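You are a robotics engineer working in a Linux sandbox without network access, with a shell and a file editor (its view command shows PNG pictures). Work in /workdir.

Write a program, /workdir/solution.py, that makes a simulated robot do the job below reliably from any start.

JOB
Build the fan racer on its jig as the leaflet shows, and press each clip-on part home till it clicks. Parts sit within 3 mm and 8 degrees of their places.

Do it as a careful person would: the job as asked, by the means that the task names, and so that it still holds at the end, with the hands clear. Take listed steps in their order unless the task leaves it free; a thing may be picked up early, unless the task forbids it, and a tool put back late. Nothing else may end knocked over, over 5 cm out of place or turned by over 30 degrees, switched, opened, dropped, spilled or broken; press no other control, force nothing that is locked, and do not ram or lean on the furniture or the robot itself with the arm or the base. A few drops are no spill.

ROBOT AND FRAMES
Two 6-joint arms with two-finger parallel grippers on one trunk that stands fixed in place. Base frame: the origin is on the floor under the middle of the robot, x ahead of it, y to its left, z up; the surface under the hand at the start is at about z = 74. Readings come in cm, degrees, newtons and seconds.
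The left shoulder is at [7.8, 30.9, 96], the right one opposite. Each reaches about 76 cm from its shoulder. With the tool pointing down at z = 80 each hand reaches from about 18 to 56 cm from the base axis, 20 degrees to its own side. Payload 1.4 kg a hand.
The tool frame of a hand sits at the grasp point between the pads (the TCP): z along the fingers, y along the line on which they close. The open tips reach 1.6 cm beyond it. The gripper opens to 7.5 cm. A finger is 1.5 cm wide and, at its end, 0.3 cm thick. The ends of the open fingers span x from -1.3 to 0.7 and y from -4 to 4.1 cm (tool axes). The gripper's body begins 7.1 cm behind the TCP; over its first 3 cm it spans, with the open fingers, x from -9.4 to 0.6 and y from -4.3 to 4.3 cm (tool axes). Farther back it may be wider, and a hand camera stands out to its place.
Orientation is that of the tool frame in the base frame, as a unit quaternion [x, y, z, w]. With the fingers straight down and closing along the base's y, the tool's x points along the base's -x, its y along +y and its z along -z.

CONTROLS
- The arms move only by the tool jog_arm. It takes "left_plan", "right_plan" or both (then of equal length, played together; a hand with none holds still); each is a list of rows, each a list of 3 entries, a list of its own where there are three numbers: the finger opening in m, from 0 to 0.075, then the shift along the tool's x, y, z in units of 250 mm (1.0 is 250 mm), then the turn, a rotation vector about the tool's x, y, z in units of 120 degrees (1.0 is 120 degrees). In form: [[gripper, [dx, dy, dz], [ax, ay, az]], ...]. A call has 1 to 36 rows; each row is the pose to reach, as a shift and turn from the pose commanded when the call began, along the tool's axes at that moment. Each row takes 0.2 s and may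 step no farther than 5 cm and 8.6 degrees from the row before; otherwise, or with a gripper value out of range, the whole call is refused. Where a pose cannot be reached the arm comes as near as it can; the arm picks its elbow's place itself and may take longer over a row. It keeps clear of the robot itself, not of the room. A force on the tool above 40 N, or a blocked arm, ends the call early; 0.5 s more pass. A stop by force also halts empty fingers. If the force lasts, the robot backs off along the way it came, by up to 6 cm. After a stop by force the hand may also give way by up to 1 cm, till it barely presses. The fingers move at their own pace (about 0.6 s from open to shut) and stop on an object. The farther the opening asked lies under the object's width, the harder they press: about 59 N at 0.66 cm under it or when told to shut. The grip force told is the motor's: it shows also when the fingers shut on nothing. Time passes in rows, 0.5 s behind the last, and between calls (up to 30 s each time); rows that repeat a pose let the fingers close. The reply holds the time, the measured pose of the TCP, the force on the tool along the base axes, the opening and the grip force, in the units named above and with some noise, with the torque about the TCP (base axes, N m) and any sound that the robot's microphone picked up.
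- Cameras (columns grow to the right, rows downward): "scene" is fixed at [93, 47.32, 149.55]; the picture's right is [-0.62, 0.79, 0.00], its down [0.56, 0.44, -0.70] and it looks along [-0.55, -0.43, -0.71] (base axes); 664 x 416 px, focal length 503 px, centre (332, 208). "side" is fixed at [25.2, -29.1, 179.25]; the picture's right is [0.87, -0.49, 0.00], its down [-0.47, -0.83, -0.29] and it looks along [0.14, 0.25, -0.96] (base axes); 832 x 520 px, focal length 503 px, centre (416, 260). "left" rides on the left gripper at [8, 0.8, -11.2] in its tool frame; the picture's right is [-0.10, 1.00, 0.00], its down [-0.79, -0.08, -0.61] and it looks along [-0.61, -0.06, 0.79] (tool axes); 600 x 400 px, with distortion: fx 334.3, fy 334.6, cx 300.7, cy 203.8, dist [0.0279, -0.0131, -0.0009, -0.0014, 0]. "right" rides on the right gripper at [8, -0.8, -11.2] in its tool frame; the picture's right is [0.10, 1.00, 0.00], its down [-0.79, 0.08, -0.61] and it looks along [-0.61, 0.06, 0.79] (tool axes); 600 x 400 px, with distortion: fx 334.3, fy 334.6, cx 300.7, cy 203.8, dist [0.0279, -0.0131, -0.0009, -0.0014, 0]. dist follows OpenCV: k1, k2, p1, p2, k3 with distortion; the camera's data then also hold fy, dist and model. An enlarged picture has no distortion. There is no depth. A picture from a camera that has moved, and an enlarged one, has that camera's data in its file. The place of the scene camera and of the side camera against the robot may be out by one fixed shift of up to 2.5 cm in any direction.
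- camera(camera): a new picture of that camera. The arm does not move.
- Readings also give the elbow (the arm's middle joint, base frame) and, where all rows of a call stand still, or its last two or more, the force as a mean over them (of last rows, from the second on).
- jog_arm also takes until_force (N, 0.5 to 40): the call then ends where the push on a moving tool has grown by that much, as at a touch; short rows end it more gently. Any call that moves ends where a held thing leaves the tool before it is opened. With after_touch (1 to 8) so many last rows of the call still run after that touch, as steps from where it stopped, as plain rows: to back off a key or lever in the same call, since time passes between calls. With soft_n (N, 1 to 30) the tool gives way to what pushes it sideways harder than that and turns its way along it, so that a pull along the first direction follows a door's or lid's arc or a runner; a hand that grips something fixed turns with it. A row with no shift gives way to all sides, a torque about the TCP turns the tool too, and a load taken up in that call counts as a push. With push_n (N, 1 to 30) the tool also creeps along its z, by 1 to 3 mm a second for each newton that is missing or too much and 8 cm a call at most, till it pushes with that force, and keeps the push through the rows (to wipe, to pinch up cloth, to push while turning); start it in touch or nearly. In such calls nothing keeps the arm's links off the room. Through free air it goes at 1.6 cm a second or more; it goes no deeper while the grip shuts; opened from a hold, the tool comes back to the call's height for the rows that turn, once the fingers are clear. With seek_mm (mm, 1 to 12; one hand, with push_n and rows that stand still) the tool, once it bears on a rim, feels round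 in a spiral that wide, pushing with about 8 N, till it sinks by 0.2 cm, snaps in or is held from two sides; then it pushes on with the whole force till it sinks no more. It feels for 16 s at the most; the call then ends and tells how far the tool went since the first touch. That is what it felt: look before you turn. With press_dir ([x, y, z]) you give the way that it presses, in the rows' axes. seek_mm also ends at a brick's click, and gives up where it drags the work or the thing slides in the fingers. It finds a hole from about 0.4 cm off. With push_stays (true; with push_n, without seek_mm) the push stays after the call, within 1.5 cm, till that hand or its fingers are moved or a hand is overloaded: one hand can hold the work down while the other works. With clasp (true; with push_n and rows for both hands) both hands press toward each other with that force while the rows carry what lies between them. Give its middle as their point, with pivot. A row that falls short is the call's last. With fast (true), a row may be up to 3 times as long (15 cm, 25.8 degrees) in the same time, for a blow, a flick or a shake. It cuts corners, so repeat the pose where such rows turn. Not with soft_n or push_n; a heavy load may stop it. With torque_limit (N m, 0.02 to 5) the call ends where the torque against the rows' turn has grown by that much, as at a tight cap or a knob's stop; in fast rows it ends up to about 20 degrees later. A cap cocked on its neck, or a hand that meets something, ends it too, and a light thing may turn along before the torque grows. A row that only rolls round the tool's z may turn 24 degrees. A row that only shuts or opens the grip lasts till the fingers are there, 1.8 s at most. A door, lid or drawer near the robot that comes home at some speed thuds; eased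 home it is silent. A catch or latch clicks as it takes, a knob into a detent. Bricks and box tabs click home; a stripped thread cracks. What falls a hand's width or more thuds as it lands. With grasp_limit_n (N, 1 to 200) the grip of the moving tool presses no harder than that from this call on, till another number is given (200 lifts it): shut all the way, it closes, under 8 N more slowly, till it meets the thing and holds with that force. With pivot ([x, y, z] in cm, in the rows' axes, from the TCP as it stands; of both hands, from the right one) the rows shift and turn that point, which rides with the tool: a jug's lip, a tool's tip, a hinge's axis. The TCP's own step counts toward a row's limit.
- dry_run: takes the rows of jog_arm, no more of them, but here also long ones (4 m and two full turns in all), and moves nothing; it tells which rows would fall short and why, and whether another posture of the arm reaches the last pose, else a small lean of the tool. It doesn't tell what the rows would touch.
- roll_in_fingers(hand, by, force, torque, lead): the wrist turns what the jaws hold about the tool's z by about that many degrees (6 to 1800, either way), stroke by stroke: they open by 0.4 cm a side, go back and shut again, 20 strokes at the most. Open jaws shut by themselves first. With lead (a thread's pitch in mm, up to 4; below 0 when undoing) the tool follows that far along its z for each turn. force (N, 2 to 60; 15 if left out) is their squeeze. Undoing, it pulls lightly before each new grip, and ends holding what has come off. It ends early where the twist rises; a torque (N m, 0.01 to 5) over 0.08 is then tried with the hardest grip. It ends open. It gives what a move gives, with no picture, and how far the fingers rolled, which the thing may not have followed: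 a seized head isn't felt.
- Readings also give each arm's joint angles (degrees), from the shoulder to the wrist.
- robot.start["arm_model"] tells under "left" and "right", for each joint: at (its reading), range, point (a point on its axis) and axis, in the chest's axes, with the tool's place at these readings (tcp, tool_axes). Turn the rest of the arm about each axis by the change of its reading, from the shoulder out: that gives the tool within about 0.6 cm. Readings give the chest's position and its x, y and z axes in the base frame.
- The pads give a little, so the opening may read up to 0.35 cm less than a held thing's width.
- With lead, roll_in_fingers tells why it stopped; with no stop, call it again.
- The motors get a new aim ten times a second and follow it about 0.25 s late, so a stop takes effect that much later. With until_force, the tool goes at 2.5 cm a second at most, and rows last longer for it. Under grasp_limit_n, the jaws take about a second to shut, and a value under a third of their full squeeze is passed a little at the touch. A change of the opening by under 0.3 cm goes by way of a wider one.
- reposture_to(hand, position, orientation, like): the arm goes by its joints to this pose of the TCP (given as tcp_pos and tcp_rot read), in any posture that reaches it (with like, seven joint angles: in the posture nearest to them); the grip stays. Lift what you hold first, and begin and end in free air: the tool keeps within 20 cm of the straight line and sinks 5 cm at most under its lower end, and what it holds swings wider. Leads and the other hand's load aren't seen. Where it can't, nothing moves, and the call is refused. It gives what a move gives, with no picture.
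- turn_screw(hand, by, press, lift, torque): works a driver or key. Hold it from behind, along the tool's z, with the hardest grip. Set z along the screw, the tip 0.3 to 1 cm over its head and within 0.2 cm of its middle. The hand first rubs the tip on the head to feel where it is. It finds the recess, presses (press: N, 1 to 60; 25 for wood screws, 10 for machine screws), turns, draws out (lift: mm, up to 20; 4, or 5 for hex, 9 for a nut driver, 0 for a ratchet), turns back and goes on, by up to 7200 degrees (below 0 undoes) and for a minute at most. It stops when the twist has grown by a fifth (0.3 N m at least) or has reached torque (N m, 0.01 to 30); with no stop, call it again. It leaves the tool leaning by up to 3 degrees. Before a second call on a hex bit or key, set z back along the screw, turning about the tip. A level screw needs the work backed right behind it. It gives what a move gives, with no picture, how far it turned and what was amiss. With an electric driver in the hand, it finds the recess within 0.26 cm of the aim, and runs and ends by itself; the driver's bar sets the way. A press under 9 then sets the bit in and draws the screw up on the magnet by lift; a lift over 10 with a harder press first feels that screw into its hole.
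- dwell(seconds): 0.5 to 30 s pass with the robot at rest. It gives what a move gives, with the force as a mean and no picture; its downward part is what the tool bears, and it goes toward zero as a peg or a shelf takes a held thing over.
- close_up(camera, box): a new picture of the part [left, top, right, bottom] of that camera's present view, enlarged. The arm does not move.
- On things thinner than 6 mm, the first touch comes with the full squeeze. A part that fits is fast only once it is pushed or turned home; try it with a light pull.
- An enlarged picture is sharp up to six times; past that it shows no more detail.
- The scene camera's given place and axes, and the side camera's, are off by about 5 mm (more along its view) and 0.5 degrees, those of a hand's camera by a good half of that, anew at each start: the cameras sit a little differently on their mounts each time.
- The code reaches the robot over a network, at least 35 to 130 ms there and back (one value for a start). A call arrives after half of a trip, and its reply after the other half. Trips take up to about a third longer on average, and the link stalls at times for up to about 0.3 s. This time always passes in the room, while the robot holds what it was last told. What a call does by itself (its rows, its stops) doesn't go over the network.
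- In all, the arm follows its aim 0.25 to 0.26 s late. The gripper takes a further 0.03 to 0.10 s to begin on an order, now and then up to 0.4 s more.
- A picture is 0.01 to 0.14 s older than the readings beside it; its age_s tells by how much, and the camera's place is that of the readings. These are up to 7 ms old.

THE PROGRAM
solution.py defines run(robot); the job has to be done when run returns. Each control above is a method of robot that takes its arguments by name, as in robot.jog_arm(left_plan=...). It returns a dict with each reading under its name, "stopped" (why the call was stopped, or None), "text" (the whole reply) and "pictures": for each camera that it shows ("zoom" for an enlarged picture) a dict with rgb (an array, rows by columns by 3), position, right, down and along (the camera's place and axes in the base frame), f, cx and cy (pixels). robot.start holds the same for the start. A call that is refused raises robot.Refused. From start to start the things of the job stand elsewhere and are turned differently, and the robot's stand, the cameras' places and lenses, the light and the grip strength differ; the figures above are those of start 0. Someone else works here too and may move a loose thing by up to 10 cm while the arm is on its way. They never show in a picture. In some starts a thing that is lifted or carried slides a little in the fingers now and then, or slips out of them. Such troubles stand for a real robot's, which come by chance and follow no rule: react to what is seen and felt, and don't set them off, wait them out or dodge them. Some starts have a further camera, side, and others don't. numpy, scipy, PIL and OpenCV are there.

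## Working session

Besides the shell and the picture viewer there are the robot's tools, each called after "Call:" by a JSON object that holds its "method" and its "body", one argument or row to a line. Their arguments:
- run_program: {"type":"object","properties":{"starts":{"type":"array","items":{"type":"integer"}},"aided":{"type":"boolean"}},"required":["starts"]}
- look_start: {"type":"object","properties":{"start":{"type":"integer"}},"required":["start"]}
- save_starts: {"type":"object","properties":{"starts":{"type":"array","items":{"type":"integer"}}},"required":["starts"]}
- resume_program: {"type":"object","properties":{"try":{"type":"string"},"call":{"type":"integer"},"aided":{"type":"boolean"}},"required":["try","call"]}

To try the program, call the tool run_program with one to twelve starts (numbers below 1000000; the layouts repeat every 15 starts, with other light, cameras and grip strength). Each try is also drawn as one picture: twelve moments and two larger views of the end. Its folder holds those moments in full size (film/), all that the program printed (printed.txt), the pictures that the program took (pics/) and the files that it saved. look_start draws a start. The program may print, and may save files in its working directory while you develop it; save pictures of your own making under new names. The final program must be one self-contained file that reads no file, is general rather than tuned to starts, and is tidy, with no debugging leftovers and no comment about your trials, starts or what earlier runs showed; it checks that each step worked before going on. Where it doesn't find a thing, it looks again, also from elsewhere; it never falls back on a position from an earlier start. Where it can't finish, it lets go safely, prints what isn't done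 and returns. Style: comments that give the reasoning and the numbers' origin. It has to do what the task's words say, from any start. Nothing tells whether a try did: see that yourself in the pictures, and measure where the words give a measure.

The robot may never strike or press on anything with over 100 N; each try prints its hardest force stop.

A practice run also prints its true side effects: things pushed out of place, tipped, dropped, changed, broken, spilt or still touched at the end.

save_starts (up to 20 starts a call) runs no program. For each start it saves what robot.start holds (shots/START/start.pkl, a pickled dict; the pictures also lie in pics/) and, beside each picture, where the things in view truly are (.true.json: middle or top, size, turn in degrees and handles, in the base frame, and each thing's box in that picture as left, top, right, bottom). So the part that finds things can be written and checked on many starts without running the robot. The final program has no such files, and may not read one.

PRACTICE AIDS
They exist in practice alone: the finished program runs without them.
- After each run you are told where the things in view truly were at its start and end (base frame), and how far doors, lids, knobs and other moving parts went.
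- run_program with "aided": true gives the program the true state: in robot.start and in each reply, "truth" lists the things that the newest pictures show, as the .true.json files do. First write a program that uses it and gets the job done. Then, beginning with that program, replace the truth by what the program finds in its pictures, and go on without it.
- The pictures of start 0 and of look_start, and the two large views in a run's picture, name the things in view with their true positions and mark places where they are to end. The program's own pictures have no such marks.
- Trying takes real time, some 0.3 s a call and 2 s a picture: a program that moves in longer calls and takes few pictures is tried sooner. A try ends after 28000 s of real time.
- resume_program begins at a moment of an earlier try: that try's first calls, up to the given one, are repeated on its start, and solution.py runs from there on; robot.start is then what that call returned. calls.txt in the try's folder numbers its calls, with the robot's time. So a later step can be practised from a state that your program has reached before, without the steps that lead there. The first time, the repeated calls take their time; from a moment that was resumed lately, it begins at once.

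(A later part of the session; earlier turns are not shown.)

```bash
cd /workdir && cat src/h_job.py
```

```text
# ---------------------------------------------------------------------------------------------
# The hands' work on one part: taking it, carrying it, and setting it down or in.
# ---------------------------------------------------------------------------------------------
GIVE = 0.027        # cm that the readings run ahead of the tool for each newton that it bears


class Hands(Bench):
    def __init__(self, robot):
        super().__init__(robot)
        self.grasp = self.first_hold = self.width = None
        self.jostled = False

    def one(self, kind):
        return next(part for part in self.parts if part.kind == kind)

    @property
    def clips_due(self):
        return sum(part.step is not None and KINDS[part.kind].clips for part in self.parts)

    def lying(self, part, cm, degrees):
        """The belief that a part lies about where it was seen; if that is flat, it has the height of what is under it."""
        T = part.node.T
        lowest = apply(T, part.shape.hull)[:, 2].min()
        level = min((MAT_Z, TABLE_Z), key=lambda z: abs(z - lowest))
        side = np.abs(T[2, :3]).argmax()
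        if abs(T[2, side]) < 0.9985 or abs(lowest - level) > 0.25:
            return Node(T, spread=spread_of(degrees, cm))
        T = pose(aligning(T[:3, side] * np.sign(T[2, side]), EZ) @ T[:3, :3], T[:3, 3])
        T[2, 3] += level - apply(T, part.shape.hull)[:, 2].min()
        return Node(T, spread=spread_of((0.4, 0.4, degrees), (cm, cm, 0.025)))

    def opening_round(self, part, tool, width, least):
        """An opening that puts the fingers about half way between a part and whatever is beside it."""
        spares = np.arange(0.1, 2.05, 0.1)
        clear = self.space(part).clearance(gripper_points(np.array([tool] * len(spares)), width + 2 * spares, 0)[0], 1)
        room = spares[np.logical_and.accumulate(clear > min(clear[0], 0) - 0.05)].max()
        return min(width + 2 * max(0.55 * room + 0.05, least), WIDEST)

    def take(self, route):
        """Grips a part as the route has it, measuring it twice on the way there and once more in the fingers."""
        cost, arm, self.grasp = route.start
        part, width, kind, planned = route.part, route.grasps.width[self.grasp], route.kind, route.part.node.T
        tool = inv(planned) @ route.first_stance
        stance = lambda back: kind.rolled_as(part.node.T, planned) @ tool @ shift(*back * BACK)
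        arm.opening = self.opening_round(part, stance(0), width, route.spare)
        self.log(f" take {arm.side} cost {cost:.1f} w {width:.2f}/{arm.opening:.1f} weak {route.grasps.weakness[self.grasp]:.1f} tilt {deg(np.arccos(-(planned @ tool)[2, 2])):.0f}", end="")  #D
        self.travel(arm, stance(6.5))
        part.sure = False
        for back, cm, degrees in ((2.5, 0.25, 4), (0, 0.12, 2)):
            support = self.measure(part, self.lying(part, cm, degrees))
            cm, degrees = kind.off(part.node.T, planned)
            self.log(f" [{support:.2f} {cm:.2f} {degrees:.0f}]", end="")  #D
            if support < 0.17:
                route.grasps.blame(self.grasp)
            if support < 0.17 or cm > 0.7 or degrees > 12:
                raise Trouble(f"the {part.kind} doesn't lie as it did")
            self.check(arm.move(stance(back), 2.5 if back else 1.0))
        arm.settle(stance(0), stance(0)[:3, :3] @ BACK, 0.12)
        off = apart(arm.tool, stance(0))[0]
        if off > 0.5:
            route.grasps.blame(self.grasp)
            raise Trouble(f"the fingers don't get to the {part.kind}")
        arm.push(np.zeros(3), arm.tool[:3, 3], 1)       # else the joints creep on while the fingers shut
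        # Gently at first, so that a part that slips out isn't shot away; 0.8 cm under its width gives the full squeeze.
        for newtons in (10, 200):
            self.check(arm.grip(width - 0.8 - kind.tabs, grasp_limit_n=newtons))
            self.log(f" g{arm.width}/{arm.reply[arm.side + '_grasp_force']:.0f}", end="")  #D
        self.log(f" off {off:.2f}", end="")  #D
        short = width - 0.12 - arm.width        # the pads give by 0.12 cm
        if not -0.1 - route.spare < short < 0.4 + kind.tabs:
            route.grasps.blame(self.grasp)
            raise Trouble(f"the fingers didn't shut on the {part.kind} as they should")
        arm.flex.unsettle(0.1)
        shoved = 0.12 + 0.4 * abs(short)
        beliefs = [Node(part.node.T, spread=spread_of(2.5, (shoved, shoved, 0.05)))]
        if route.askew is not None:
            beliefs = [Node(T, spread=spread_of(8, (0.3, 0.3, 0.12))) for T in (part.node.T, part.node.T @ route.askew)]
        support, part.node = max(((self.measure(part, belief), part.node) for belief in beliefs), key=lambda pair: pair[0])
        # From here on the part's frame is that of the look-alike which was gripped.
        part.node = Node(kind.rolled_as(part.node.T, planned) @ route.facing)
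        self.held, self.width, self.jostled = part, arm.width, False
        self.hold = self.first_hold = inv(arm.tool @ arm.eye) @ part.node.T
        self.log(f" sup {support:.2f} in hand", self.show(gap(route.grasps.tool[self.grasp], inv(arm.eye @ self.hold))), self.shots)  #D

    def stance(self, goal):
        """The tool's pose that puts the held part at a goal."""
        return goal @ inv(self.arm.eye @ self.hold)

    def shifted_to(self, goal):
        """The same, but with the tool's axes kept: in a stretched arm the least turn costs the joints a long way."""
        return moved(self.arm.tool, goal[:3, 3] - (self.arm.tool @ self.arm.eye @ self.hold)[:3, 3])

    def felt(self, goal):
        """Where the arm's readings put the held part, in the frame of a goal."""
        return (inv(goal) @ self.arm.tool @ self.arm.eye @ self.hold)[:3, 3]

    def look_held(self):
        """Finds the hand's place and the part's in the hand. Returns whether the part has slid in the fingers.

        One camera tells distance poorly, so along its line of sight the part is believed to be as it was gripped,
        when the ground told its height. If it slides, it does so downward, and turns about the line between the pads.
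        A turn alone is easily seen where there is none, so it is believed only once the part has met something;
        and never of a lamp, whose chrome foot mirrors what is round it."""
        arm, part, view = self.arm, self.held, self.hand_view()
        views, start, fits = [view, self.closer(view, part.centre, part.shape.radius + 1.0)], view.eye.T, []
        sight, down, across = unit(self.first_hold[:3, 3]), start[2, :3], arm.eye[1, :3]
        steady = spread_of(1.0, (0.07, 0.07, 0.03), aligning(EZ, sight))
        sliding = spread_of(1.5, 0.12) + spread_of(0, (0, 0, 0.5), aligning(EZ, down))
        sliding += spread_of((0, 0, 12 * (part.kind != "lamp")), 0, aligning(EZ, across))
        part.weight = 1.0
        for spread, reaches in ((steady, (0.3, 0.15, 0.08, 0.06)), (sliding, (1.0, 0.6, 0.3, 0.15, 0.08, 0.06))):
            view.eye.T, part.node = start, Node(start @ self.hold, 100, 100)
            fit = Fit(views, self.things, reaches, Tie(view.eye, part.node, self.first_hold, spread))
            hold = KINDS[part.kind].rolled_as(inv(view.eye.T) @ part.node.T, self.first_hold)
            fits.append((fit.support(part)[0], hold, view.eye.T, view.eye.spread, fit))
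            cm, degrees = apart(hold, self.first_hold)
            if fits[0][0] > 0.4 and cm < 0.13 and degrees < 2.5:
                break
        aside = norm(np.cross(apply(hold, part.shape.middle) - apply(self.first_hold, part.shape.middle), sight))
        slid = fits[-1][0] > fits[0][0] + 0.03 and (aside > 0.16 or (cm > 0.2 or degrees > 3) and (self.jostled or fits[0][0] < 0.25))
        if len(fits) > 1 and not slid and (cm > 0.2 or degrees > 3): self.log(f" (noslid {fits[0][0]:.2f}>{fits[1][0]:.2f} {cm:.2f} {degrees:.0f})", end="")  #D
        support, self.hold, view.eye.T, view.eye.spread, fit = fits[-1 if slid else 0]
        part.node, part.weight = Node(view.eye.T @ self.hold), 0
        self.watch(fit, views)  #D
        arm.flex.learn(view.slopes, view.eye)
        self.log(f" h{support:.2f}", end="")  #D
        if slid:
            self.log(f" SLID {fits[0][0]:.2f}", self.show(gap(inv(arm.eye @ self.hold), inv(arm.eye @ self.first_hold))), self.shots)  #D
            self.first_hold = self.hold
        if support < 0.12:
            raise Trouble(f"the {part.kind} isn't in the fingers as it was")
        return slid

    def let_go(self):
        """Opens the fingers as far as there is room, and draws them back."""
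        arm, part, tool = self.arm, self.held, self.arm.tool
        opening = self.opening_round(part, tool, arm.width + 0.12, Route.PUTTING_SPARE)
        part.node, part.sure, self.held = Node(tool @ arm.eye @ self.hold), False, None
        arm.grip(opening)
        self.log(f" open +{(opening - self.width) / 2:.2f} jump %.2f,%.2f,%.2f" % tuple((inv(tool) @ arm.tool)[:3, 3]), end="")  #D
        self.check(arm.move(tool @ shift(*4.5 * BACK), 1.0))

    def set_down(self, goal):
        part = self.held
        self.arm.move(self.stance(moved(goal, -0.1 * EZ)), 1.0)
        self.let_go()
        part.node = Node(goal)
        support = self.measure(part, self.lying(part, 0.2, 4))
        cm, degrees = KINDS[part.kind].off(part.node.T, goal)
        self.log(f" set down at {apply(inv(self.mat), goal[:3, 3]).round()} tilt {deg(np.arccos(min(goal[2, 2], 1))):.0f} sup {support:.2f}", self.show(gap(part.node.T, goal)), self.shots)  #D
        part.sure = support > 0.33 and cm < 0.4 and degrees < 6 and goal[2, 2] > 0.999 and not part.doubted

    def line_up(self, goal, snaps, hold):
        """Brings the held part to a pose (a function, since what it is to meet is measured anew at each look),
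        till it is seen within a millimetre of it. It is turned only higher up, and not at all once it has snapped in.
        Tells whether it is near enough to go on, and still about as it was in some hold: the hand has no room for another."""
        arm = self.arm
        askew = lambda: apart(self.hold, hold)[1] > 10
        self.check(arm.move(self.stance(goal() @ shift(0, 0, 0.4))))
        self.look_held()
        for _ in range(4):
            if askew():
                return False
            if apart(self.stance(goal()), arm.tool)[1] > 0.8:
                self.check(arm.move(self.stance(goal() @ shift(0, 0, 0.5))))
            tool = self.shifted_to(goal())
            self.check(arm.move(tool))
            if self.robot.snaps == snaps:
                arm.settle(tool, goal()[:3, 2], 0.06, (arm.eye @ self.hold)[:3, 3])
            if self.robot.snaps > snaps:
                return True
            self.look_held()
            self.log(" (%.2f,%.2f)" % tuple(self.felt(goal())[:2]), end="")  #D
            if norm(self.felt(goal())[:2]) < 0.09:
                break
        return self.robot.snaps > snaps or norm(self.felt(goal())[:2]) < 0.6 and not askew()

    def press(self, goal, snaps):
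        """Bears on the held part ever harder, till it clicks or is low enough to be let go; or till it shows that it
        stands on something, or slides away. The clips take at 5 N or less, and more only pops those beside them."""
        arm, kind, force, upright = self.arm, KINDS[self.held.kind], 0, self.held.kind != "propeller"
        for harder in (3, 6, 10, None) if upright else (3, 5, None):
            height = self.felt(goal)[2] + GIVE * force
            self.log(f" F{force}:%.2f,%.2f,{height:.2f}" % tuple(self.felt(goal)[:2]), end="")  #D
            clicked = self.robot.clicks > self.clips_due or self.robot.snaps > snaps and height < kind.lead - 0.25
            home = kind.clips and clicked or (kind.drop or not kind.clips) and height < 0.2 + kind.drop
            on_pegs = upright and -0.2 < height < kind.lead - 0.4 and norm(self.felt(goal)[:2]) < 0.3
            stuck = force >= 6 and height > (kind.lead - 0.3 if kind.clips else 0)
            if home or stuck or height < -0.4 or harder is None or arm.reply["stopped"]:
                break
            force = harder
            arm.push(-force * goal[:3, 2], apply(goal, (0, 0, 0.4)))
        if home and kind.snug:
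            force = 4
            arm.push(kind.snug * goal[:3, 0] - force * goal[:3, 2], apply(goal, (0, 0, 0.4)))
            self.log(" snug %.2f,%.2f,%.2f" % tuple(self.felt(goal)), end="")  #D
        if force or arm.reply["stopped"]:
            arm.push(np.zeros(3), goal[:3, 3])
            arm.flex.unsettle(0.1)
        return home or kind.clips and (self.robot.snaps > snaps and height < kind.lead - 0.25 or on_pegs)

    def insert(self, goal):
        """Feels the held part into its seat and lets go of it there. A peg finds its hole from about 1.5 mm off;
        after each miss the next try aims at the place that is then the likeliest.

        A clip that takes while it is held tears at what it sits on. So one that may be let go early is, and is
        pressed home afterwards."""
        arm, part, kind = self.arm, self.held, KINDS[self.held.kind]
        spots = np.mgrid[-10:11, -10:11].reshape(2, -1).T * 0.05
        catch = lambda aim, blur: 1 / (1 + np.exp((norm(spots - aim, axis=-1) - 0.15) / blur))
        odds, aim, hold = (1 + (norm(spots, axis=1) / 0.28) ** 2) ** -3.0, np.zeros(2), self.hold
        for _ in range(6):
            self.log(f"  in {aim}", end="")  #D
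            snaps = self.robot.snaps
            if not self.line_up(lambda: goal() @ shift(*aim, kind.lead + 0.25), snaps, hold):
                self.log(" GIVE UP", self.shots)  #D
                break
            if self.robot.snaps == snaps:
                arm.move(self.shifted_to(goal() @ shift(*aim, kind.clips * kind.drop or -0.1)), 0.5)
            tried, self.jostled = self.felt(goal())[:2], True
            home = self.press(goal(), snaps)
            self.log(" HOME" if home else " miss", self.shots)  #D
            if home:
                self.let_go()
                part.node, part.clipped = Node(goal()), kind.clips and self.robot.snaps > snaps
                return True
            odds *= (1 - 0.7 * catch(aim, 0.03)) * (1 - 0.6 * catch(tried, 0.03))
            aim = spots[(catch(spots[:, None], 0.05) @ odds).argmax()]
            self.check(arm.move(self.shifted_to(goal() @ shift(*self.felt(goal())[:2], kind.lead + 0.6)), 0.7))
        self.check(arm.move(moved(arm.tool, 3 * goal()[:3, 2])))
        return False

    def plan_touch(self, part, arms, dislike=lambda tools: 0):
        """The best way to rest the shut fingertips on the top of a part that sits on the car: an arm, its tool's
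        pose and the point touched; None if there is no way. Only leans that an arm can take there are weighed."""
        T, space, options = part.node.T, self.space(part), []
        top = apply(T, (0, 0, part.shape.hull[:, 2].max() + 0.5))
        top[2] = max(top[2], space.height(top) + 0.5)
        trials = shift(*top) @ PRODDING_LINES[PRODDING_LINES[:, :3, 2] @ T[:3, 2] < -0.3] @ shift(0, 0, -TIP)
        for arm in arms:
            axes = trials[np.isfinite(stance_costs(arm, space, trials, 0, 0, 0 * EZ)), :3, :3]
            tools, points, costs = touches(part.shape, T[:3, :3].T @ axes)
            tools, points = T @ tools, apply(T, points)
            bare = np.flatnonzero(space.height(points) < points[:, 2])
            tools, points, costs = (a[bare[np.argsort(costs[bare])[:15000]]] for a in (tools, points, costs))
            costs += stance_costs(arm, space, tools, 0, 0, 3 * T[:3, 2]) + dislike(tools) + (arm is not self.arm)
            if np.isfinite(costs).any():
                options.append((costs.min(), arm, tools[costs.argmin()], points[costs.argmin()]))
        plan = min(options, key=lambda option: option[0], default=None)
        if plan: self.log(f" touch {part.kind} {plan[1].side} {plan[0]:.1f} at", apply(inv(T), plan[3]).round(1), "z", (plan[2][:3, 2] @ self.car[:3, :3]).round(1), end="")  #D
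        return plan and plan[1:]

    def touch(self, tool, back):
        """Brings the shut fingertips from 3 cm back to a pose in which they rest on something."""
        for stand_off in (1.0, 0.5):
            self.look()
            self.check(self.arm.move(moved(tool, stand_off * back)))
        self.arm.settle(moved(tool, 0.5 * back), back, 0.1)
        self.check(self.arm.move(moved(tool, -0.1 * back), 0.4))
        self.log(" %.2f,%.2f,%.2f" % tuple((self.arm.tool[:3, 3] - tool[:3, 3]) @ self.car[:3, :3]), end="")  #D

    @contextmanager
    def steadying(self, part, stance):
        """A push on the propeller would tip the pylon off its pegs. So while one hand works on it, at about
        some stance, the other one bears down on the clamp, leaning in from the car's front."""
        worker, held, plan = self.arm, self.held, None
        helper = next(arm for arm in self.arms if arm is not worker)
        if part.kind == "propeller":
            self.hands = [Thing(hand_model(worker.width), stance, 0)]
            plan = self.plan_touch(self.one("clamp"), [helper], lambda tools: 6 * np.abs(tools[:, :3, 2] @ self.car[:3, 0] - 0.6))
        try:
            if plan:
                self.arm, self.held, helper.opening = helper, None, 0.0
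                try:
                    self.swing(helper, moved(plan[1], 3 * EZ), self.space())
                    self.touch(plan[1], EZ)
                    for force in (3, 6):
                        if apart(helper.tool, plan[1])[0] < 0.7:        # else it has slid off
                            helper.push(-force * EZ, plan[2])
                        self.log(" %.2f,%.2f,%.2f" % tuple((helper.tool[:3, 3] - plan[1][:3, 3]) @ self.car[:3, :3]), end="")  #D
                    self.log(" holds", helper.force, self.shots)  #D
                finally:
                    self.arm, self.held = worker, held
            self.hands = [Thing(hand_model(0), helper.tool, 0)] * bool(plan)
            yield
        finally:
            self.hands = []
            if plan:
                helper.note(self.robot.latest)
                self.log(" helper %.2f,%.2f,%.2f" % tuple((helper.tool[:3, 3] - plan[1][:3, 3]) @ self.car[:3, :3]), helper.force, end="")  #D
                helper.push(np.zeros(3), plan[2])
                helper.move(moved(helper.tool, 3 * EZ), 1.0)

    def prod(self, part, forces):
        """Presses a part that sits in its seat home with the shut fingertips. A clip takes only if the part itself is pressed."""
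        plan, seat, snaps = self.plan_touch(part, self.arms), part.node.T, self.robot.snaps
        if not plan:
            self.log(" no way to prod", part.kind)  #D
            return
        arm, tool, point = plan
        arm.opening = 0.0
        self.travel(arm, moved(tool, 3 * seat[:3, 2]))
        with self.steadying(part, tool):
            self.touch(tool, seat[:3, 2])
            for force in forces:
                if self.robot.clicks >= self.clips_due or arm.reply["stopped"] or apart(arm.tool, tool)[0] > 0.7:
                    break
                arm.push(force * unit(apply(seat, -3 * EZ) - point), point)
                self.log(f" F{force}:%.2f,%.2f,%.2f" % tuple((arm.tool[:3, 3] - tool[:3, 3]) @ self.car[:3, :3]), end="")  #D
            arm.push(np.zeros(3), point)
            self.check(arm.move(moved(arm.tool, 3 * seat[:3, 2]), 1.0))
        part.clipped |= self.robot.snaps > snaps
        self.log("", self.shots)  #D

    def recover(self):
        """Gets the hand clear after a step has gone wrong. A part that has left the fingers lies about under them;
        one that has clicked is let go where it is."""
        arm, part = self.arm, self.held
        if part and arm.width < arm.opening + min(0.3, self.width / 2):
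            self.held, part.sure = None, False
            part.node = Node(arm.tool @ arm.eye @ self.hold)
            part.node = Node(moved(part.node.T, (MAT_Z + 1 - part.centre[2]) * EZ))
        elif part and self.robot.clicks > self.clips_due:
            self.held, part.sure = None, False
        if self.held:
            arm.move(moved(arm.tool, 2 * (self.car[:3, 0] if part.kind == "propeller" else EZ)))
        else:
            if arm.width > arm.opening + 0.2:       # the fingers press on something
                arm.grip(arm.width + 1.0)
            arm.move(arm.tool @ shift(*4 * BACK * (arm.tool[2, 3] < MAT_Z + 10)), 1.0)
```

```bash
cd /workdir && cat src/g_bench.py
```

```text
# ---------------------------------------------------------------------------------------------
# The bench: what is where, and how the hands look and move about on it.
# ---------------------------------------------------------------------------------------------
class Trouble(Exception):
    """A step didn't work; the part has to be looked for again."""


class Part(Thing):
    """A part of the kit. It is sure once it has been inspected closely, till something touches it.
    It is doubted if it may be the other way round than it is thought to be."""

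    def __init__(self, kind, T):
        super().__init__(SHAPES[kind], T, 0)
        self.kind, self.step, self.detours = kind, None, 0
        self.sure = self.doubted = self.clipped = False

    @property
    def centre(self):
        return apply(self.node.T, self.shape.middle)


def spread_of(degrees, cm, axes=np.eye(3)):
    both = np.kron(np.eye(2), axes)
    return both @ np.diag(np.r_[rad(np.ones(3) * degrees), np.ones(3) * cm] ** 2) @ both.T


def tool_axes(heading, tilt, roll=0):
    """The tool pointing down, leant outward by tilt along a heading, and rolled."""
    return turn(EZ, heading) @ turn(EY, 180 - tilt) @ turn(EZ, roll)


def hand_model(opening):
    """What the hand hides from its own camera."""
    return Shape(fingers_model(opening, HIDDEN, 0.1) + [box((-9.4, 0.7), (-4.8, 4.8), (-11, -6.9), HIDDEN, trust=0)])


def leaning(slants, step):
    """Frames whose z points down, straight or at some slants toward headings a step apart, each rolled in many ways."""
    ways = [(0, 0)] + list(product(range(0, 360, step), slants))
    return np.array([tool_axes(heading, slant, roll) for heading, slant in ways for roll in range(0, 360, 20)])


SIGHT_LINES, PRODDING_LINES = leaning((15, 30, 42, 54), 30), leaning((14, 28, 40, 50, 60, 68), 15)
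PAST_THE_TIPS = unit([0, -0.15, 1])     # a ray of a hand's camera that passes just beyond the fingertips


class Listener:
    """Stands in for the robot, and counts its stops and the clips that hold: one snaps as it takes and pops as it lets go."""

    def __init__(self, robot):
        self.robot, self.start, self.latest, self.refused = robot, robot.start, robot.start, robot.Refused
        self.snaps = self.clicks = self.stops = 0

    def __getattr__(self, control):
        def call(**arguments):
            reply = getattr(self.robot, control)(**arguments)
            if control != "close_up":
                self.latest, self.stops = reply, self.stops + bool(reply["stopped"])
                if reply["stopped"]: LOG(f" <STOP {reply['stopped'][:90]} t={reply['time']}>", end="")  #D
            for line in reply["text"].splitlines():
                if line.startswith("heard"):
                    self.snaps += line.count("snap")
                    self.clicks += line.count("snap") - line.count("pop")
                    LOG(f" <{line[7:]} {control} t={reply.get('time')}>", end="")  #D
            return reply
        return call


class Bench:
    """The robot, and what it knows of the things on the table."""

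    def __init__(self, robot):
        self.robot = Listener(robot)
        self.arms = [Arm(self.robot, side) for side in SIDES]
        self.rng, self.tints = np.random.default_rng(0), dict.fromkeys(SIDES, np.zeros(3))
        self.parts, self.hands, self.lost, self.shunned, self.mapped = [], [], [], [], (None, None)
        self.arm, self.held, self.hold, self.leaflet = self.arms[0], None, None, None

    def lay_out(self, mat):
        """Besides the table there are the beam that bears the arms, and the walls of the room beside it."""
        self.mat, self.car = mat, mat @ CHASSIS_ON_MAT
        self.chassis = Thing(CHASSIS_SHAPE, self.car)
        self.fixed = [Thing(MAT_SHAPE, mat, lines=MAT_LINES), self.chassis]
        self.room = [([box((0, BEAM[0]), (-42, 42), (0, BEAM[1] + 2), ROOM)], np.eye(4)),
                     ([box((-70, 70), (s * 62, s * 90), (-70, 70), ROOM) for s in BOTH], mat)]

    @property
    def things(self):
        return self.fixed + self.parts + self.hands

    def space(self, *without, unknown=()):
        """The heights of all that isn't held. Unknown are places where a part as tall as the guard might stand."""
        solids = [(t.shape, t.node.T) for t in self.things if t not in (*without, self.held)] + self.room
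        # The leaflet stands somewhere behind the mat; till it has been seen, all of that side is left alone.
        leaflets = [self.leaflet] if self.leaflet is not None else [self.mat @ shift(19, y, -1.2) for y in (-12, 20)]
        solids += [(LEAFLET_SHAPE, T) for T in leaflets]
        if len(unknown):
            (x0, y0, _), (x1, y1, _) = unknown.min(0), unknown.max(0)
            solids.append(([box((x0 - 2, x1 + 2), (y0 - 2, y1 + 2), (TABLE_Z, MAT_Z + 8.5), ROOM)], np.eye(4)))
        key = np.round([T @ np.r_[shape[0].middle, 1] + T[0] for shape, T in solids], 2).tolist()
        if key != self.mapped[0]:
            self.mapped = key, Space(solids)
        return self.mapped[1]

    # ---- moving

    def check(self, reply):
        if reply["stopped"]:
            raise Trouble(f"the arm was stopped: {reply['stopped']}")

    def way_to(self, arm, goal, space):
        """The true angles on a swing to a pose, drawn up and in as far as it takes to pass 2 cm clear of everything."""
        start, end = arm.angles, arm.flex.angles(goal)
        load = apply(arm.eye @ self.hold, self.held.shape.hull) if self.held and arm is self.arm else np.zeros((0, 3))
        ramp, best = np.linspace(0, 1, 40)[:, None], None
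        for up, fold in ((0, 0), (4, 3), (8, 4), (8, 12), (14, 8), (14, 20), (22, 15), (22, 30), (32, 30), (32, 50)):
            raised = [np.clip(a + (0, -up, fold, (up - fold) / 2, 0, 0), np.minimum(LOWEST, a), np.maximum(HIGHEST, a)) for a in (start, end)]
            corners = [start, *raised, end]
            way = np.vstack([a + (b - a) * ramp[::step] for a, b, step in zip(corners, corners[1:], (3, 1, 3))])
            tools = arm.flex.tool(way)
            carried = load @ tools[:, :3, :3].swapaxes(1, 2) + tools[:, None, :3, 3]
            points = np.concatenate([*gripper_points(tools, max(arm.opening, arm.width), 0), carried], 1)
            steps = np.array([apart(a, b) for a, b in zip(tools, tools[1:])])
            rows = np.r_[0, np.cumsum((steps / (4.2, 7.4)).max(1) + 1e-9)]
            wide, near = space.clearance(points, 6), space.clearance(points, 4)
            wanted = np.minimum(np.minimum(wide[0] + rows, wide[-1] + rows[-1] - rows), 1.0)
            own = own_room(arm.side, way - arm.flex.values[:6])
            short = max((wanted - wide).max(), 3 * (min(near[0], near[-1], 0.5) - near).max(), (min(own[0], own[-1], 0) - own.min()) / 2)
            if best is None or short < best[0]:
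                best = short, way, rows
            if short < 0.2:
                break
        short, way, rows = best
        if short > 1.5: self.log(f"   (way short by {short:.1f})")  #D
        marks = np.r_[np.linspace(0, max(rows[-1] - 0.4, 0), int(rows[-1]) + 2)[1:], rows[-1]]
        return np.array([np.interp(marks, rows, joint) for joint in way.T]).T

    def swing(self, arm, goal, space):
        """An arm that ends half a centimetre or more off may have lost its aim, and goes once more."""
        for again in range(2):
            self.check(arm.follow(self.way_to(arm, goal, space)))
            if arm.astray or apart(arm.tool, goal)[0] > 0.5:
                arm.come_to_rest()
            if not arm.astray and (again or apart(arm.tool, goal)[0] < 0.5):
                return
            self.log(f"   (astray {apart(arm.tool, goal)[0]:.2f})", arm.joints.round(), arm.aimless or (inverse(arm.side, arm.aim) - arm.joints).round(1))  #D
            arm.regain_aim()
        arm.barred.append(goal)
        raise Trouble(f"the {arm.side} arm doesn't get where it is sent")

    def park(self, arm, space):
        side = SIDES[arm.side]
        goal = moved(tool_axes(30 * side, 10), (29, 44 * side, 101))
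        if norm(arm.tool[:3, 3] - goal[:3, 3]) > 8:
            self.swing(arm, goal, space)

    def travel(self, arm, goal, space=None):
        """Brings one arm to a pose; the other makes way first."""
        space = space or self.space()
        for other in self.arms:
            if other is not arm:
                self.park(other, space)
        self.arm = arm
        self.swing(arm, goal, space)

    # ---- looking

    def picture(self, camera, view=None, point=None, radius=0):
        """A camera's whole picture, or the part of a view of it that lies within radius of a point."""
        height, width = self.robot.start["pictures"][camera]["rgb"].shape[:2]
        size = np.array([width, height])
        middle, half = size / 2, size / 2
        if view is not None:
            half = half * np.clip(radius * view.f / norm(point - view.eye.T[:3, 3]) / half[1], 1 / 6, 1)
            middle = np.clip(view.pixels(point), half, size - half)
        return self.robot.close_up(camera=camera, box=[int(v) for v in np.r_[middle - half, middle + half]])["pictures"]["zoom"]

    def closer(self, view, point, radius):
        return View(self.picture(self.arm.side, view, point, radius), view.eye, view.tint, view.hand)

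    def expect(self, view):
        """Places the hand's camera, and the part that is held, where the arm's readings put them."""
        arm = self.arm
        view.slopes = arm.flex.slopes(arm.joints, arm.slack, arm.eye[:3, 3])
        view.eye = Node(arm.tool @ arm.eye, spread=view.slopes @ arm.flex.spread @ view.slopes.T)
        if self.held:
            self.held.node = Node(view.eye.T @ self.hold)
        view.tint = mat_tint(view, self.things)

    def hand_view(self):
        """A picture of the hand's camera, with the camera placed by the mat and the chassis in it. Where
        those aren't made out, it isn't locked and stays where the readings put it."""
        arm = self.arm
        arm.come_to_rest()
        picture = self.picture(arm.side)
        arm.note_pose(camera_pose(picture) @ inv(arm.eye_read))
        arm.flex.unsettle(0.04)
        view, spread = View(picture, None, self.tints[arm.side], (hand_model(arm.width), inv(arm.eye))), arm.flex.spread.copy()
        for again in range(3):
            self.expect(view)
            at_point = arm.flex.slopes(arm.joints, arm.slack, 6 * EZ)[3:]
            doubt = np.sqrt(np.trace(at_point @ arm.flex.spread @ at_point.T))
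            if doubt > 0.7 or again:
                align_roughly(view, self.things, self.rng)
                view.tint = mat_tint(view, self.things)
            fit = Fit([view], self.things, (1.2, 0.7, 0.4, 0.2) if doubt > 0.3 or again else (0.5, 0.25))
            # A fit that has gone astray finds under a tenth of the edges. One that is a square of the mat off misses the chassis.
            (lines, line_count, _), (edges, edge_count, _) = fit.support(printed=True), fit.support(self.chassis)
            view.locked = (edges > 0.25 and edge_count > 30) or (lines > 0.2 and line_count > 15 and doubt < 2 and (edges > 0.1 or edge_count < 60))
            if view.locked:
                self.tints[arm.side] = view.tint
                return view
            arm.flex.unsettle(0.3)
        self.log(f"   (unlocked {lines:.2f}/{line_count} {edges:.2f}/{edge_count} doubt {doubt:.1f})", self.shots + 1)  #D
        arm.flex.spread = spread
        self.expect(view)
        return view

    def look(self):
        """A view from where the hand is, which also tells the arm more about itself."""
        view = self.hand_view()
        fit = None  #D
        if view.locked:
            fit = Fit([view], self.things, (0.12,))
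            self.arm.flex.learn(view.slopes, view.eye)
        self.watch(fit, [view])  #D
        view.eye = Node(view.eye.T)
        return view

    def measure(self, part, belief):
        """Measures a lying part anew, from a belief (a node), and returns the share of its edges that were found.
        If it is as good as hidden, that tells nothing, and the share is a middling one."""
        view = self.hand_view()
        part.node = belief
        views, weight, part.weight = [view, self.closer(view, part.centre, part.shape.radius + 0.8)], part.weight, 1.0
        fit = Fit(views, self.things, (0.4, 0.2, 0.1, 0.06))
        self.watch(fit, views)  #D
        self.arm.flex.learn(view.slopes, view.eye)
        part.node, part.weight = Node(part.node.T), weight
        share, _, shown = fit.support(part)
        if shown < 12: self.log(f" (shown {shown:.1f})", end="")  #D
        return (share * shown + 0.3 * 2) / (shown + 2)

    def find_fingers(self, view):
        """The share of the open fingers' edges that a view shows, and the camera's pose on the tool by them. It may sit
        7 mm off on its mount, too far for the edges to pull it in, so the fit begins from several sides."""
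        view.hand, found = None, []
        for offset in product((-0.4, 0, 0.4), repeat=3):
            fingers = Thing(fingers_model(self.arm.width, BLACK), Node(view.eye.T @ inv(self.arm.eye), 0.35, 0.3))
            fingers.node.T = fingers.node.T @ shift(*offset)
            fit = Fit([view], self.things + [fingers], (0.5, 0.3, 0.18, 0.1, 0.06), spacing=4)
            found.append((fit.support(fingers)[0], inv(fingers.node.T) @ view.eye.T))
        self.log("cal", self.arm.side, np.sort([f[0] for f in found])[::-5], max(found, key=lambda pair: pair[0])[1][:3, 3] - self.arm.eye[:3, 3])  #D
        return max(found, key=lambda pair: pair[0])

    def calibrate(self, arm, space):
        """Looks at the chassis from two postures or more, till it is clear how the camera sits on its mount."""
        side, locks, best = SIDES[arm.side], 0, (0.25, arm.eye)
        for ahead, aside, tilt, roll in ((-8, 8, 12, 0), (-10, 8, 28, 25), (-12, 3, 20, -20), (-9, 12, 10, 40), (-13, 6, 30, 0)):
            self.travel(arm, moved(tool_axes(-10 * side, tilt, roll * side), self.car[:3, 3] + (ahead, aside * side, 13)), space)
            view = self.look()
            if view.locked:
                locks, best = locks + 1, max(best, self.find_fingers(view), key=lambda pair: pair[0])
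            if locks > 1 and best[0] > 0.42:
                break
        if locks < 2:
            raise Trouble(f"the {arm.side} camera doesn't make out the chassis")
        before, arm.eye = arm.eye, best[1]
        arm.flex.values[36:] = gap(arm.flex.mounts()[1] @ before @ inv(arm.eye), np.eye(4))

    # ---- finding the parts

    def lookouts(self, arm, space, eyes):
        """The tool poses that put a camera's ray past the fingertips along the z of some frames, and their costs."""
        tools = eyes @ pose(aligning(PAST_THE_TIPS, EZ)) @ inv(arm.eye)
        costs = stance_costs(arm, space, tools, WIDEST, 0, 0 * EZ)
        costs[space.clearance(gripper_points(tools, WIDEST, 0)[0], 6) < 0] = np.inf
        return tools, costs

    def look_at(self, point, radius, earlier):
        """Views a point from close by and aslant, from a side that the earlier views don't show."""
        space, ways, options = self.space(), -SIGHT_LINES[:, :3, 2], []
        dislike = 8 * np.abs(ways[:, 2] - (0.68 if earlier else 0.8))
        dislike += 5 * (space.clearance(point + ways[:, None] * (radius + np.arange(0.5, 12, 0.5))[:, None], 3) < 0)
        for view in earlier:
            dislike += 12 * np.maximum(ways @ unit(view.eye.T[:3, 3] - point) - 0.65, 0)
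        for arm, distance in product(self.arms, (19, 23, 28, 34)):
            tools, costs = self.lookouts(arm, space, shift(*point) @ SIGHT_LINES @ shift(0, 0, -distance))
            costs += dislike + distance / 4 + norm(arm.flex.angles(tools) - arm.angles, axis=1) / 80 + (arm is not self.arm)
            options.append((costs.min(), arm, tools[costs.argmin()]))
        cost, arm, tool = min(options, key=lambda option: option[0])
        if not np.isfinite(cost):
            raise Trouble("neither camera gets a sight of it")
        arm.opening = WIDEST
        self.travel(arm, tool, space)
        return self.look()

    def tour(self, space, places):
        """A few pairs of an arm and a tool pose from which the cameras see some places about twice each."""
        options, sights, prices = [], [], []
        for arm in self.arms:
            eyes = self.rng.choice(SIGHT_LINES, 4000)
            eyes[:, :3, 3] = self.rng.choice(places, 4000) - eyes[:, :3, 2] * self.rng.uniform(24, 34, (4000, 1))
            tools, costs = self.lookouts(arm, space, eyes)
            tools, costs = tools[costs < 5], costs[costs < 5]
            view = View(self.robot.start["pictures"][arm.side], Node(arm.eye))
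            grid = view.grid(10).swapaxes(0, 1)
            free = cast(arm.eye[:3, 3], view.rays(grid.reshape(-1, 2)), [(hand_model(0), np.eye(4))])[1] < 0
            free = cv2.erode(np.pad(free.reshape(grid.shape[:2]), 1).astype(np.uint8), np.ones((5, 5)))
            pixels = view.pixels((places - tools[:, None, :3, 3]) @ tools[:, :3, :3])
            cells = np.clip(pixels / 10 + 1, 0, np.array(free.shape) - 1).astype(int)
            rays = (tools @ arm.eye)[:, None, :3, 3] - places
            sharp = np.minimum(30 / norm(rays, axis=-1), 1) ** 2 * (unit(rays)[..., 2] > 0.55)
            options += [(arm, tool) for tool in tools]
            sights.append(free[cells[..., 0], cells[..., 1]] * sharp)
            prices.append(costs)
        sights, prices, need, chosen = np.vstack(sights), np.concatenate(prices), np.ones(len(places)), []
        while options and len(chosen) < 18 and np.mean(need > 0.2) > 0.02:
            best = (sights @ need / (1 + prices / 8)).argmax()
            chosen.append(options[best])
            need, prices[best] = need * (1 - 0.75 * sights[best]), np.inf
        return sorted(chosen, key=lambda option: (option[0].side, -abs(option[1][1, 3])))

    def places(self, point, reach, ground):
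        """A grid of the places within reach of a point, a centimetre over the ground. Nothing lies
        beyond the table's near edge, and the arms reach nothing that is far behind the mat."""
        low, high = apply(self.mat, [(-19.5, -58, 0), (28, 58, 0)])
        xs, ys, _ = (np.arange(max(c - reach, a), min(c + reach, b), 0.5) for c, a, b in zip(np.clip(point, low, high), low, high))
        grid = level_grid(xs, ys, 0.0)
        grid[..., 2] = np.maximum(ground.height(grid), TABLE_Z) + 1
        return grid

    def ground(self):
        """What a loose part may lie on."""
        return Space([(t.shape, t.node.T) for t in self.fixed + [part for part in self.parts if part.step is not None]])

    def missing(self):
        kinds = [kind for kind, _ in STEPS]
        for part in self.parts:
            kinds.remove(part.kind)
        return kinds

    def forget(self, part):
        self.log("   LOST", part.kind, apply(inv(self.mat), part.centre))  #D
        self.parts.remove(part)
        self.lost.append(part.centre)

    def clues(self, views, but=None):
        """The clues in some views for what isn't known. Loose parts that they show to be gone are forgotten."""
        clues = [Clues(view, self.fixed) for view in views]
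        for part in [part for part in self.parts if part is not but and part.step is None and is_gone(clues, part)]:
            self.forget(part)
        known = [part for part in self.parts if part is not but] + ([] if self.leaflet is None else [Thing(LEAFLET_SHAPE, self.leaflet)])
        for clue, thing in product(clues, known):
            clue.cover(thing)
        return clues

    def survey(self, point, reach):
        """Looks over the table within reach of a point for the parts that are missing."""
        ground, views = self.ground(), []
        places = self.places(point, reach, ground)
        likely = places[::6, ::6].reshape(-1, 3)
        likely = likely[(np.abs(apply(inv(self.mat), likely)[:, :2]) < (21, 46)).all(1) | (reach < 30)]
        space = self.space(unknown=likely)
        for arm, tool in self.tour(space, likely):
            arm.opening = 0.0       # shut fingers hide less
            self.travel(arm, tool, space)
            views.append(self.look())
        clues = self.clues(views)
        if self.leaflet is None and reach > 30:
            self.leaflet = find_leaflet(clues, self.mat)
            clues = self.clues(views)
        found = identify(clues, places, self.missing(), ground, self.rng, self.shunned) if clues else []
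        self.log(f"survey {reach}: {len(views)} views", "" if reach > 30 else [(k, (inv(self.mat) @ T)[:2, 3].round().tolist()) for k, T in found], end=" ")  #D
        self.parts += [Part(kind, T) for kind, T in found]
        self.log("missing", self.missing())  #D

    def inspect(self, part):
        """Finds out just how a part lies, from as many sides as it takes; it is forgotten if it isn't there."""
        views, close, verdict, ground = [], [], None, self.ground()
        centre, radius = part.centre, part.shape.radius
        for count in range(1, 7):
            views.append(self.look_at(centre, radius, views))
            close.append(self.closer(views[-1], centre, radius + 1.5))
            self.watch(None, close[-1:], 1)  #D
            if count < 2:
                continue
            clues = self.clues(views, but=part)
            searches = [Search(part.kind, clues, patch, ground, self.rng)
                        for patch in patches(clues, self.places(centre, 4 + radius / 2, ground), KINDS[part.kind].paint)]
            search = max(searches, key=lambda s: s.merit, default=None)
            if search is None or search.share < FAINT:
                break
            verdict = Verdict(search, close, [Thing(t.shape, t.node.T, 0) for t in self.things if t is not part])
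            found = apply(verdict.T if verdict.support > 0.2 else search.poses[0], part.shape.middle)
            # A close-up that was aimed beside the part shows too little of it.
            centred, centre = norm(found - centre) < 2 or count > 2, found
            if verdict.support > 0.28 and verdict.margin > 0.04 and centred or count > 3 and verdict.support < 0.2:
                break
        self.log(f" inspect {part.kind} {count} views", verdict and f"sup {verdict.support:.2f} margin {verdict.margin:.2f} at {apply(inv(self.mat), centre).round(1)} tilt {deg(np.arccos(min(verdict.T[2, 2], 1))):.0f}", self.shots)  #D
        if verdict is None or verdict.support < 0.2:
            self.shunned += [(part.kind, centre)] * (verdict is not None)
            self.forget(part)
            raise Trouble(f"the {part.kind} isn't where it was thought to be")
        part.node, part.sure, part.doubted = Node(verdict.T), True, verdict.margin < 0.025 and not part.detours
```

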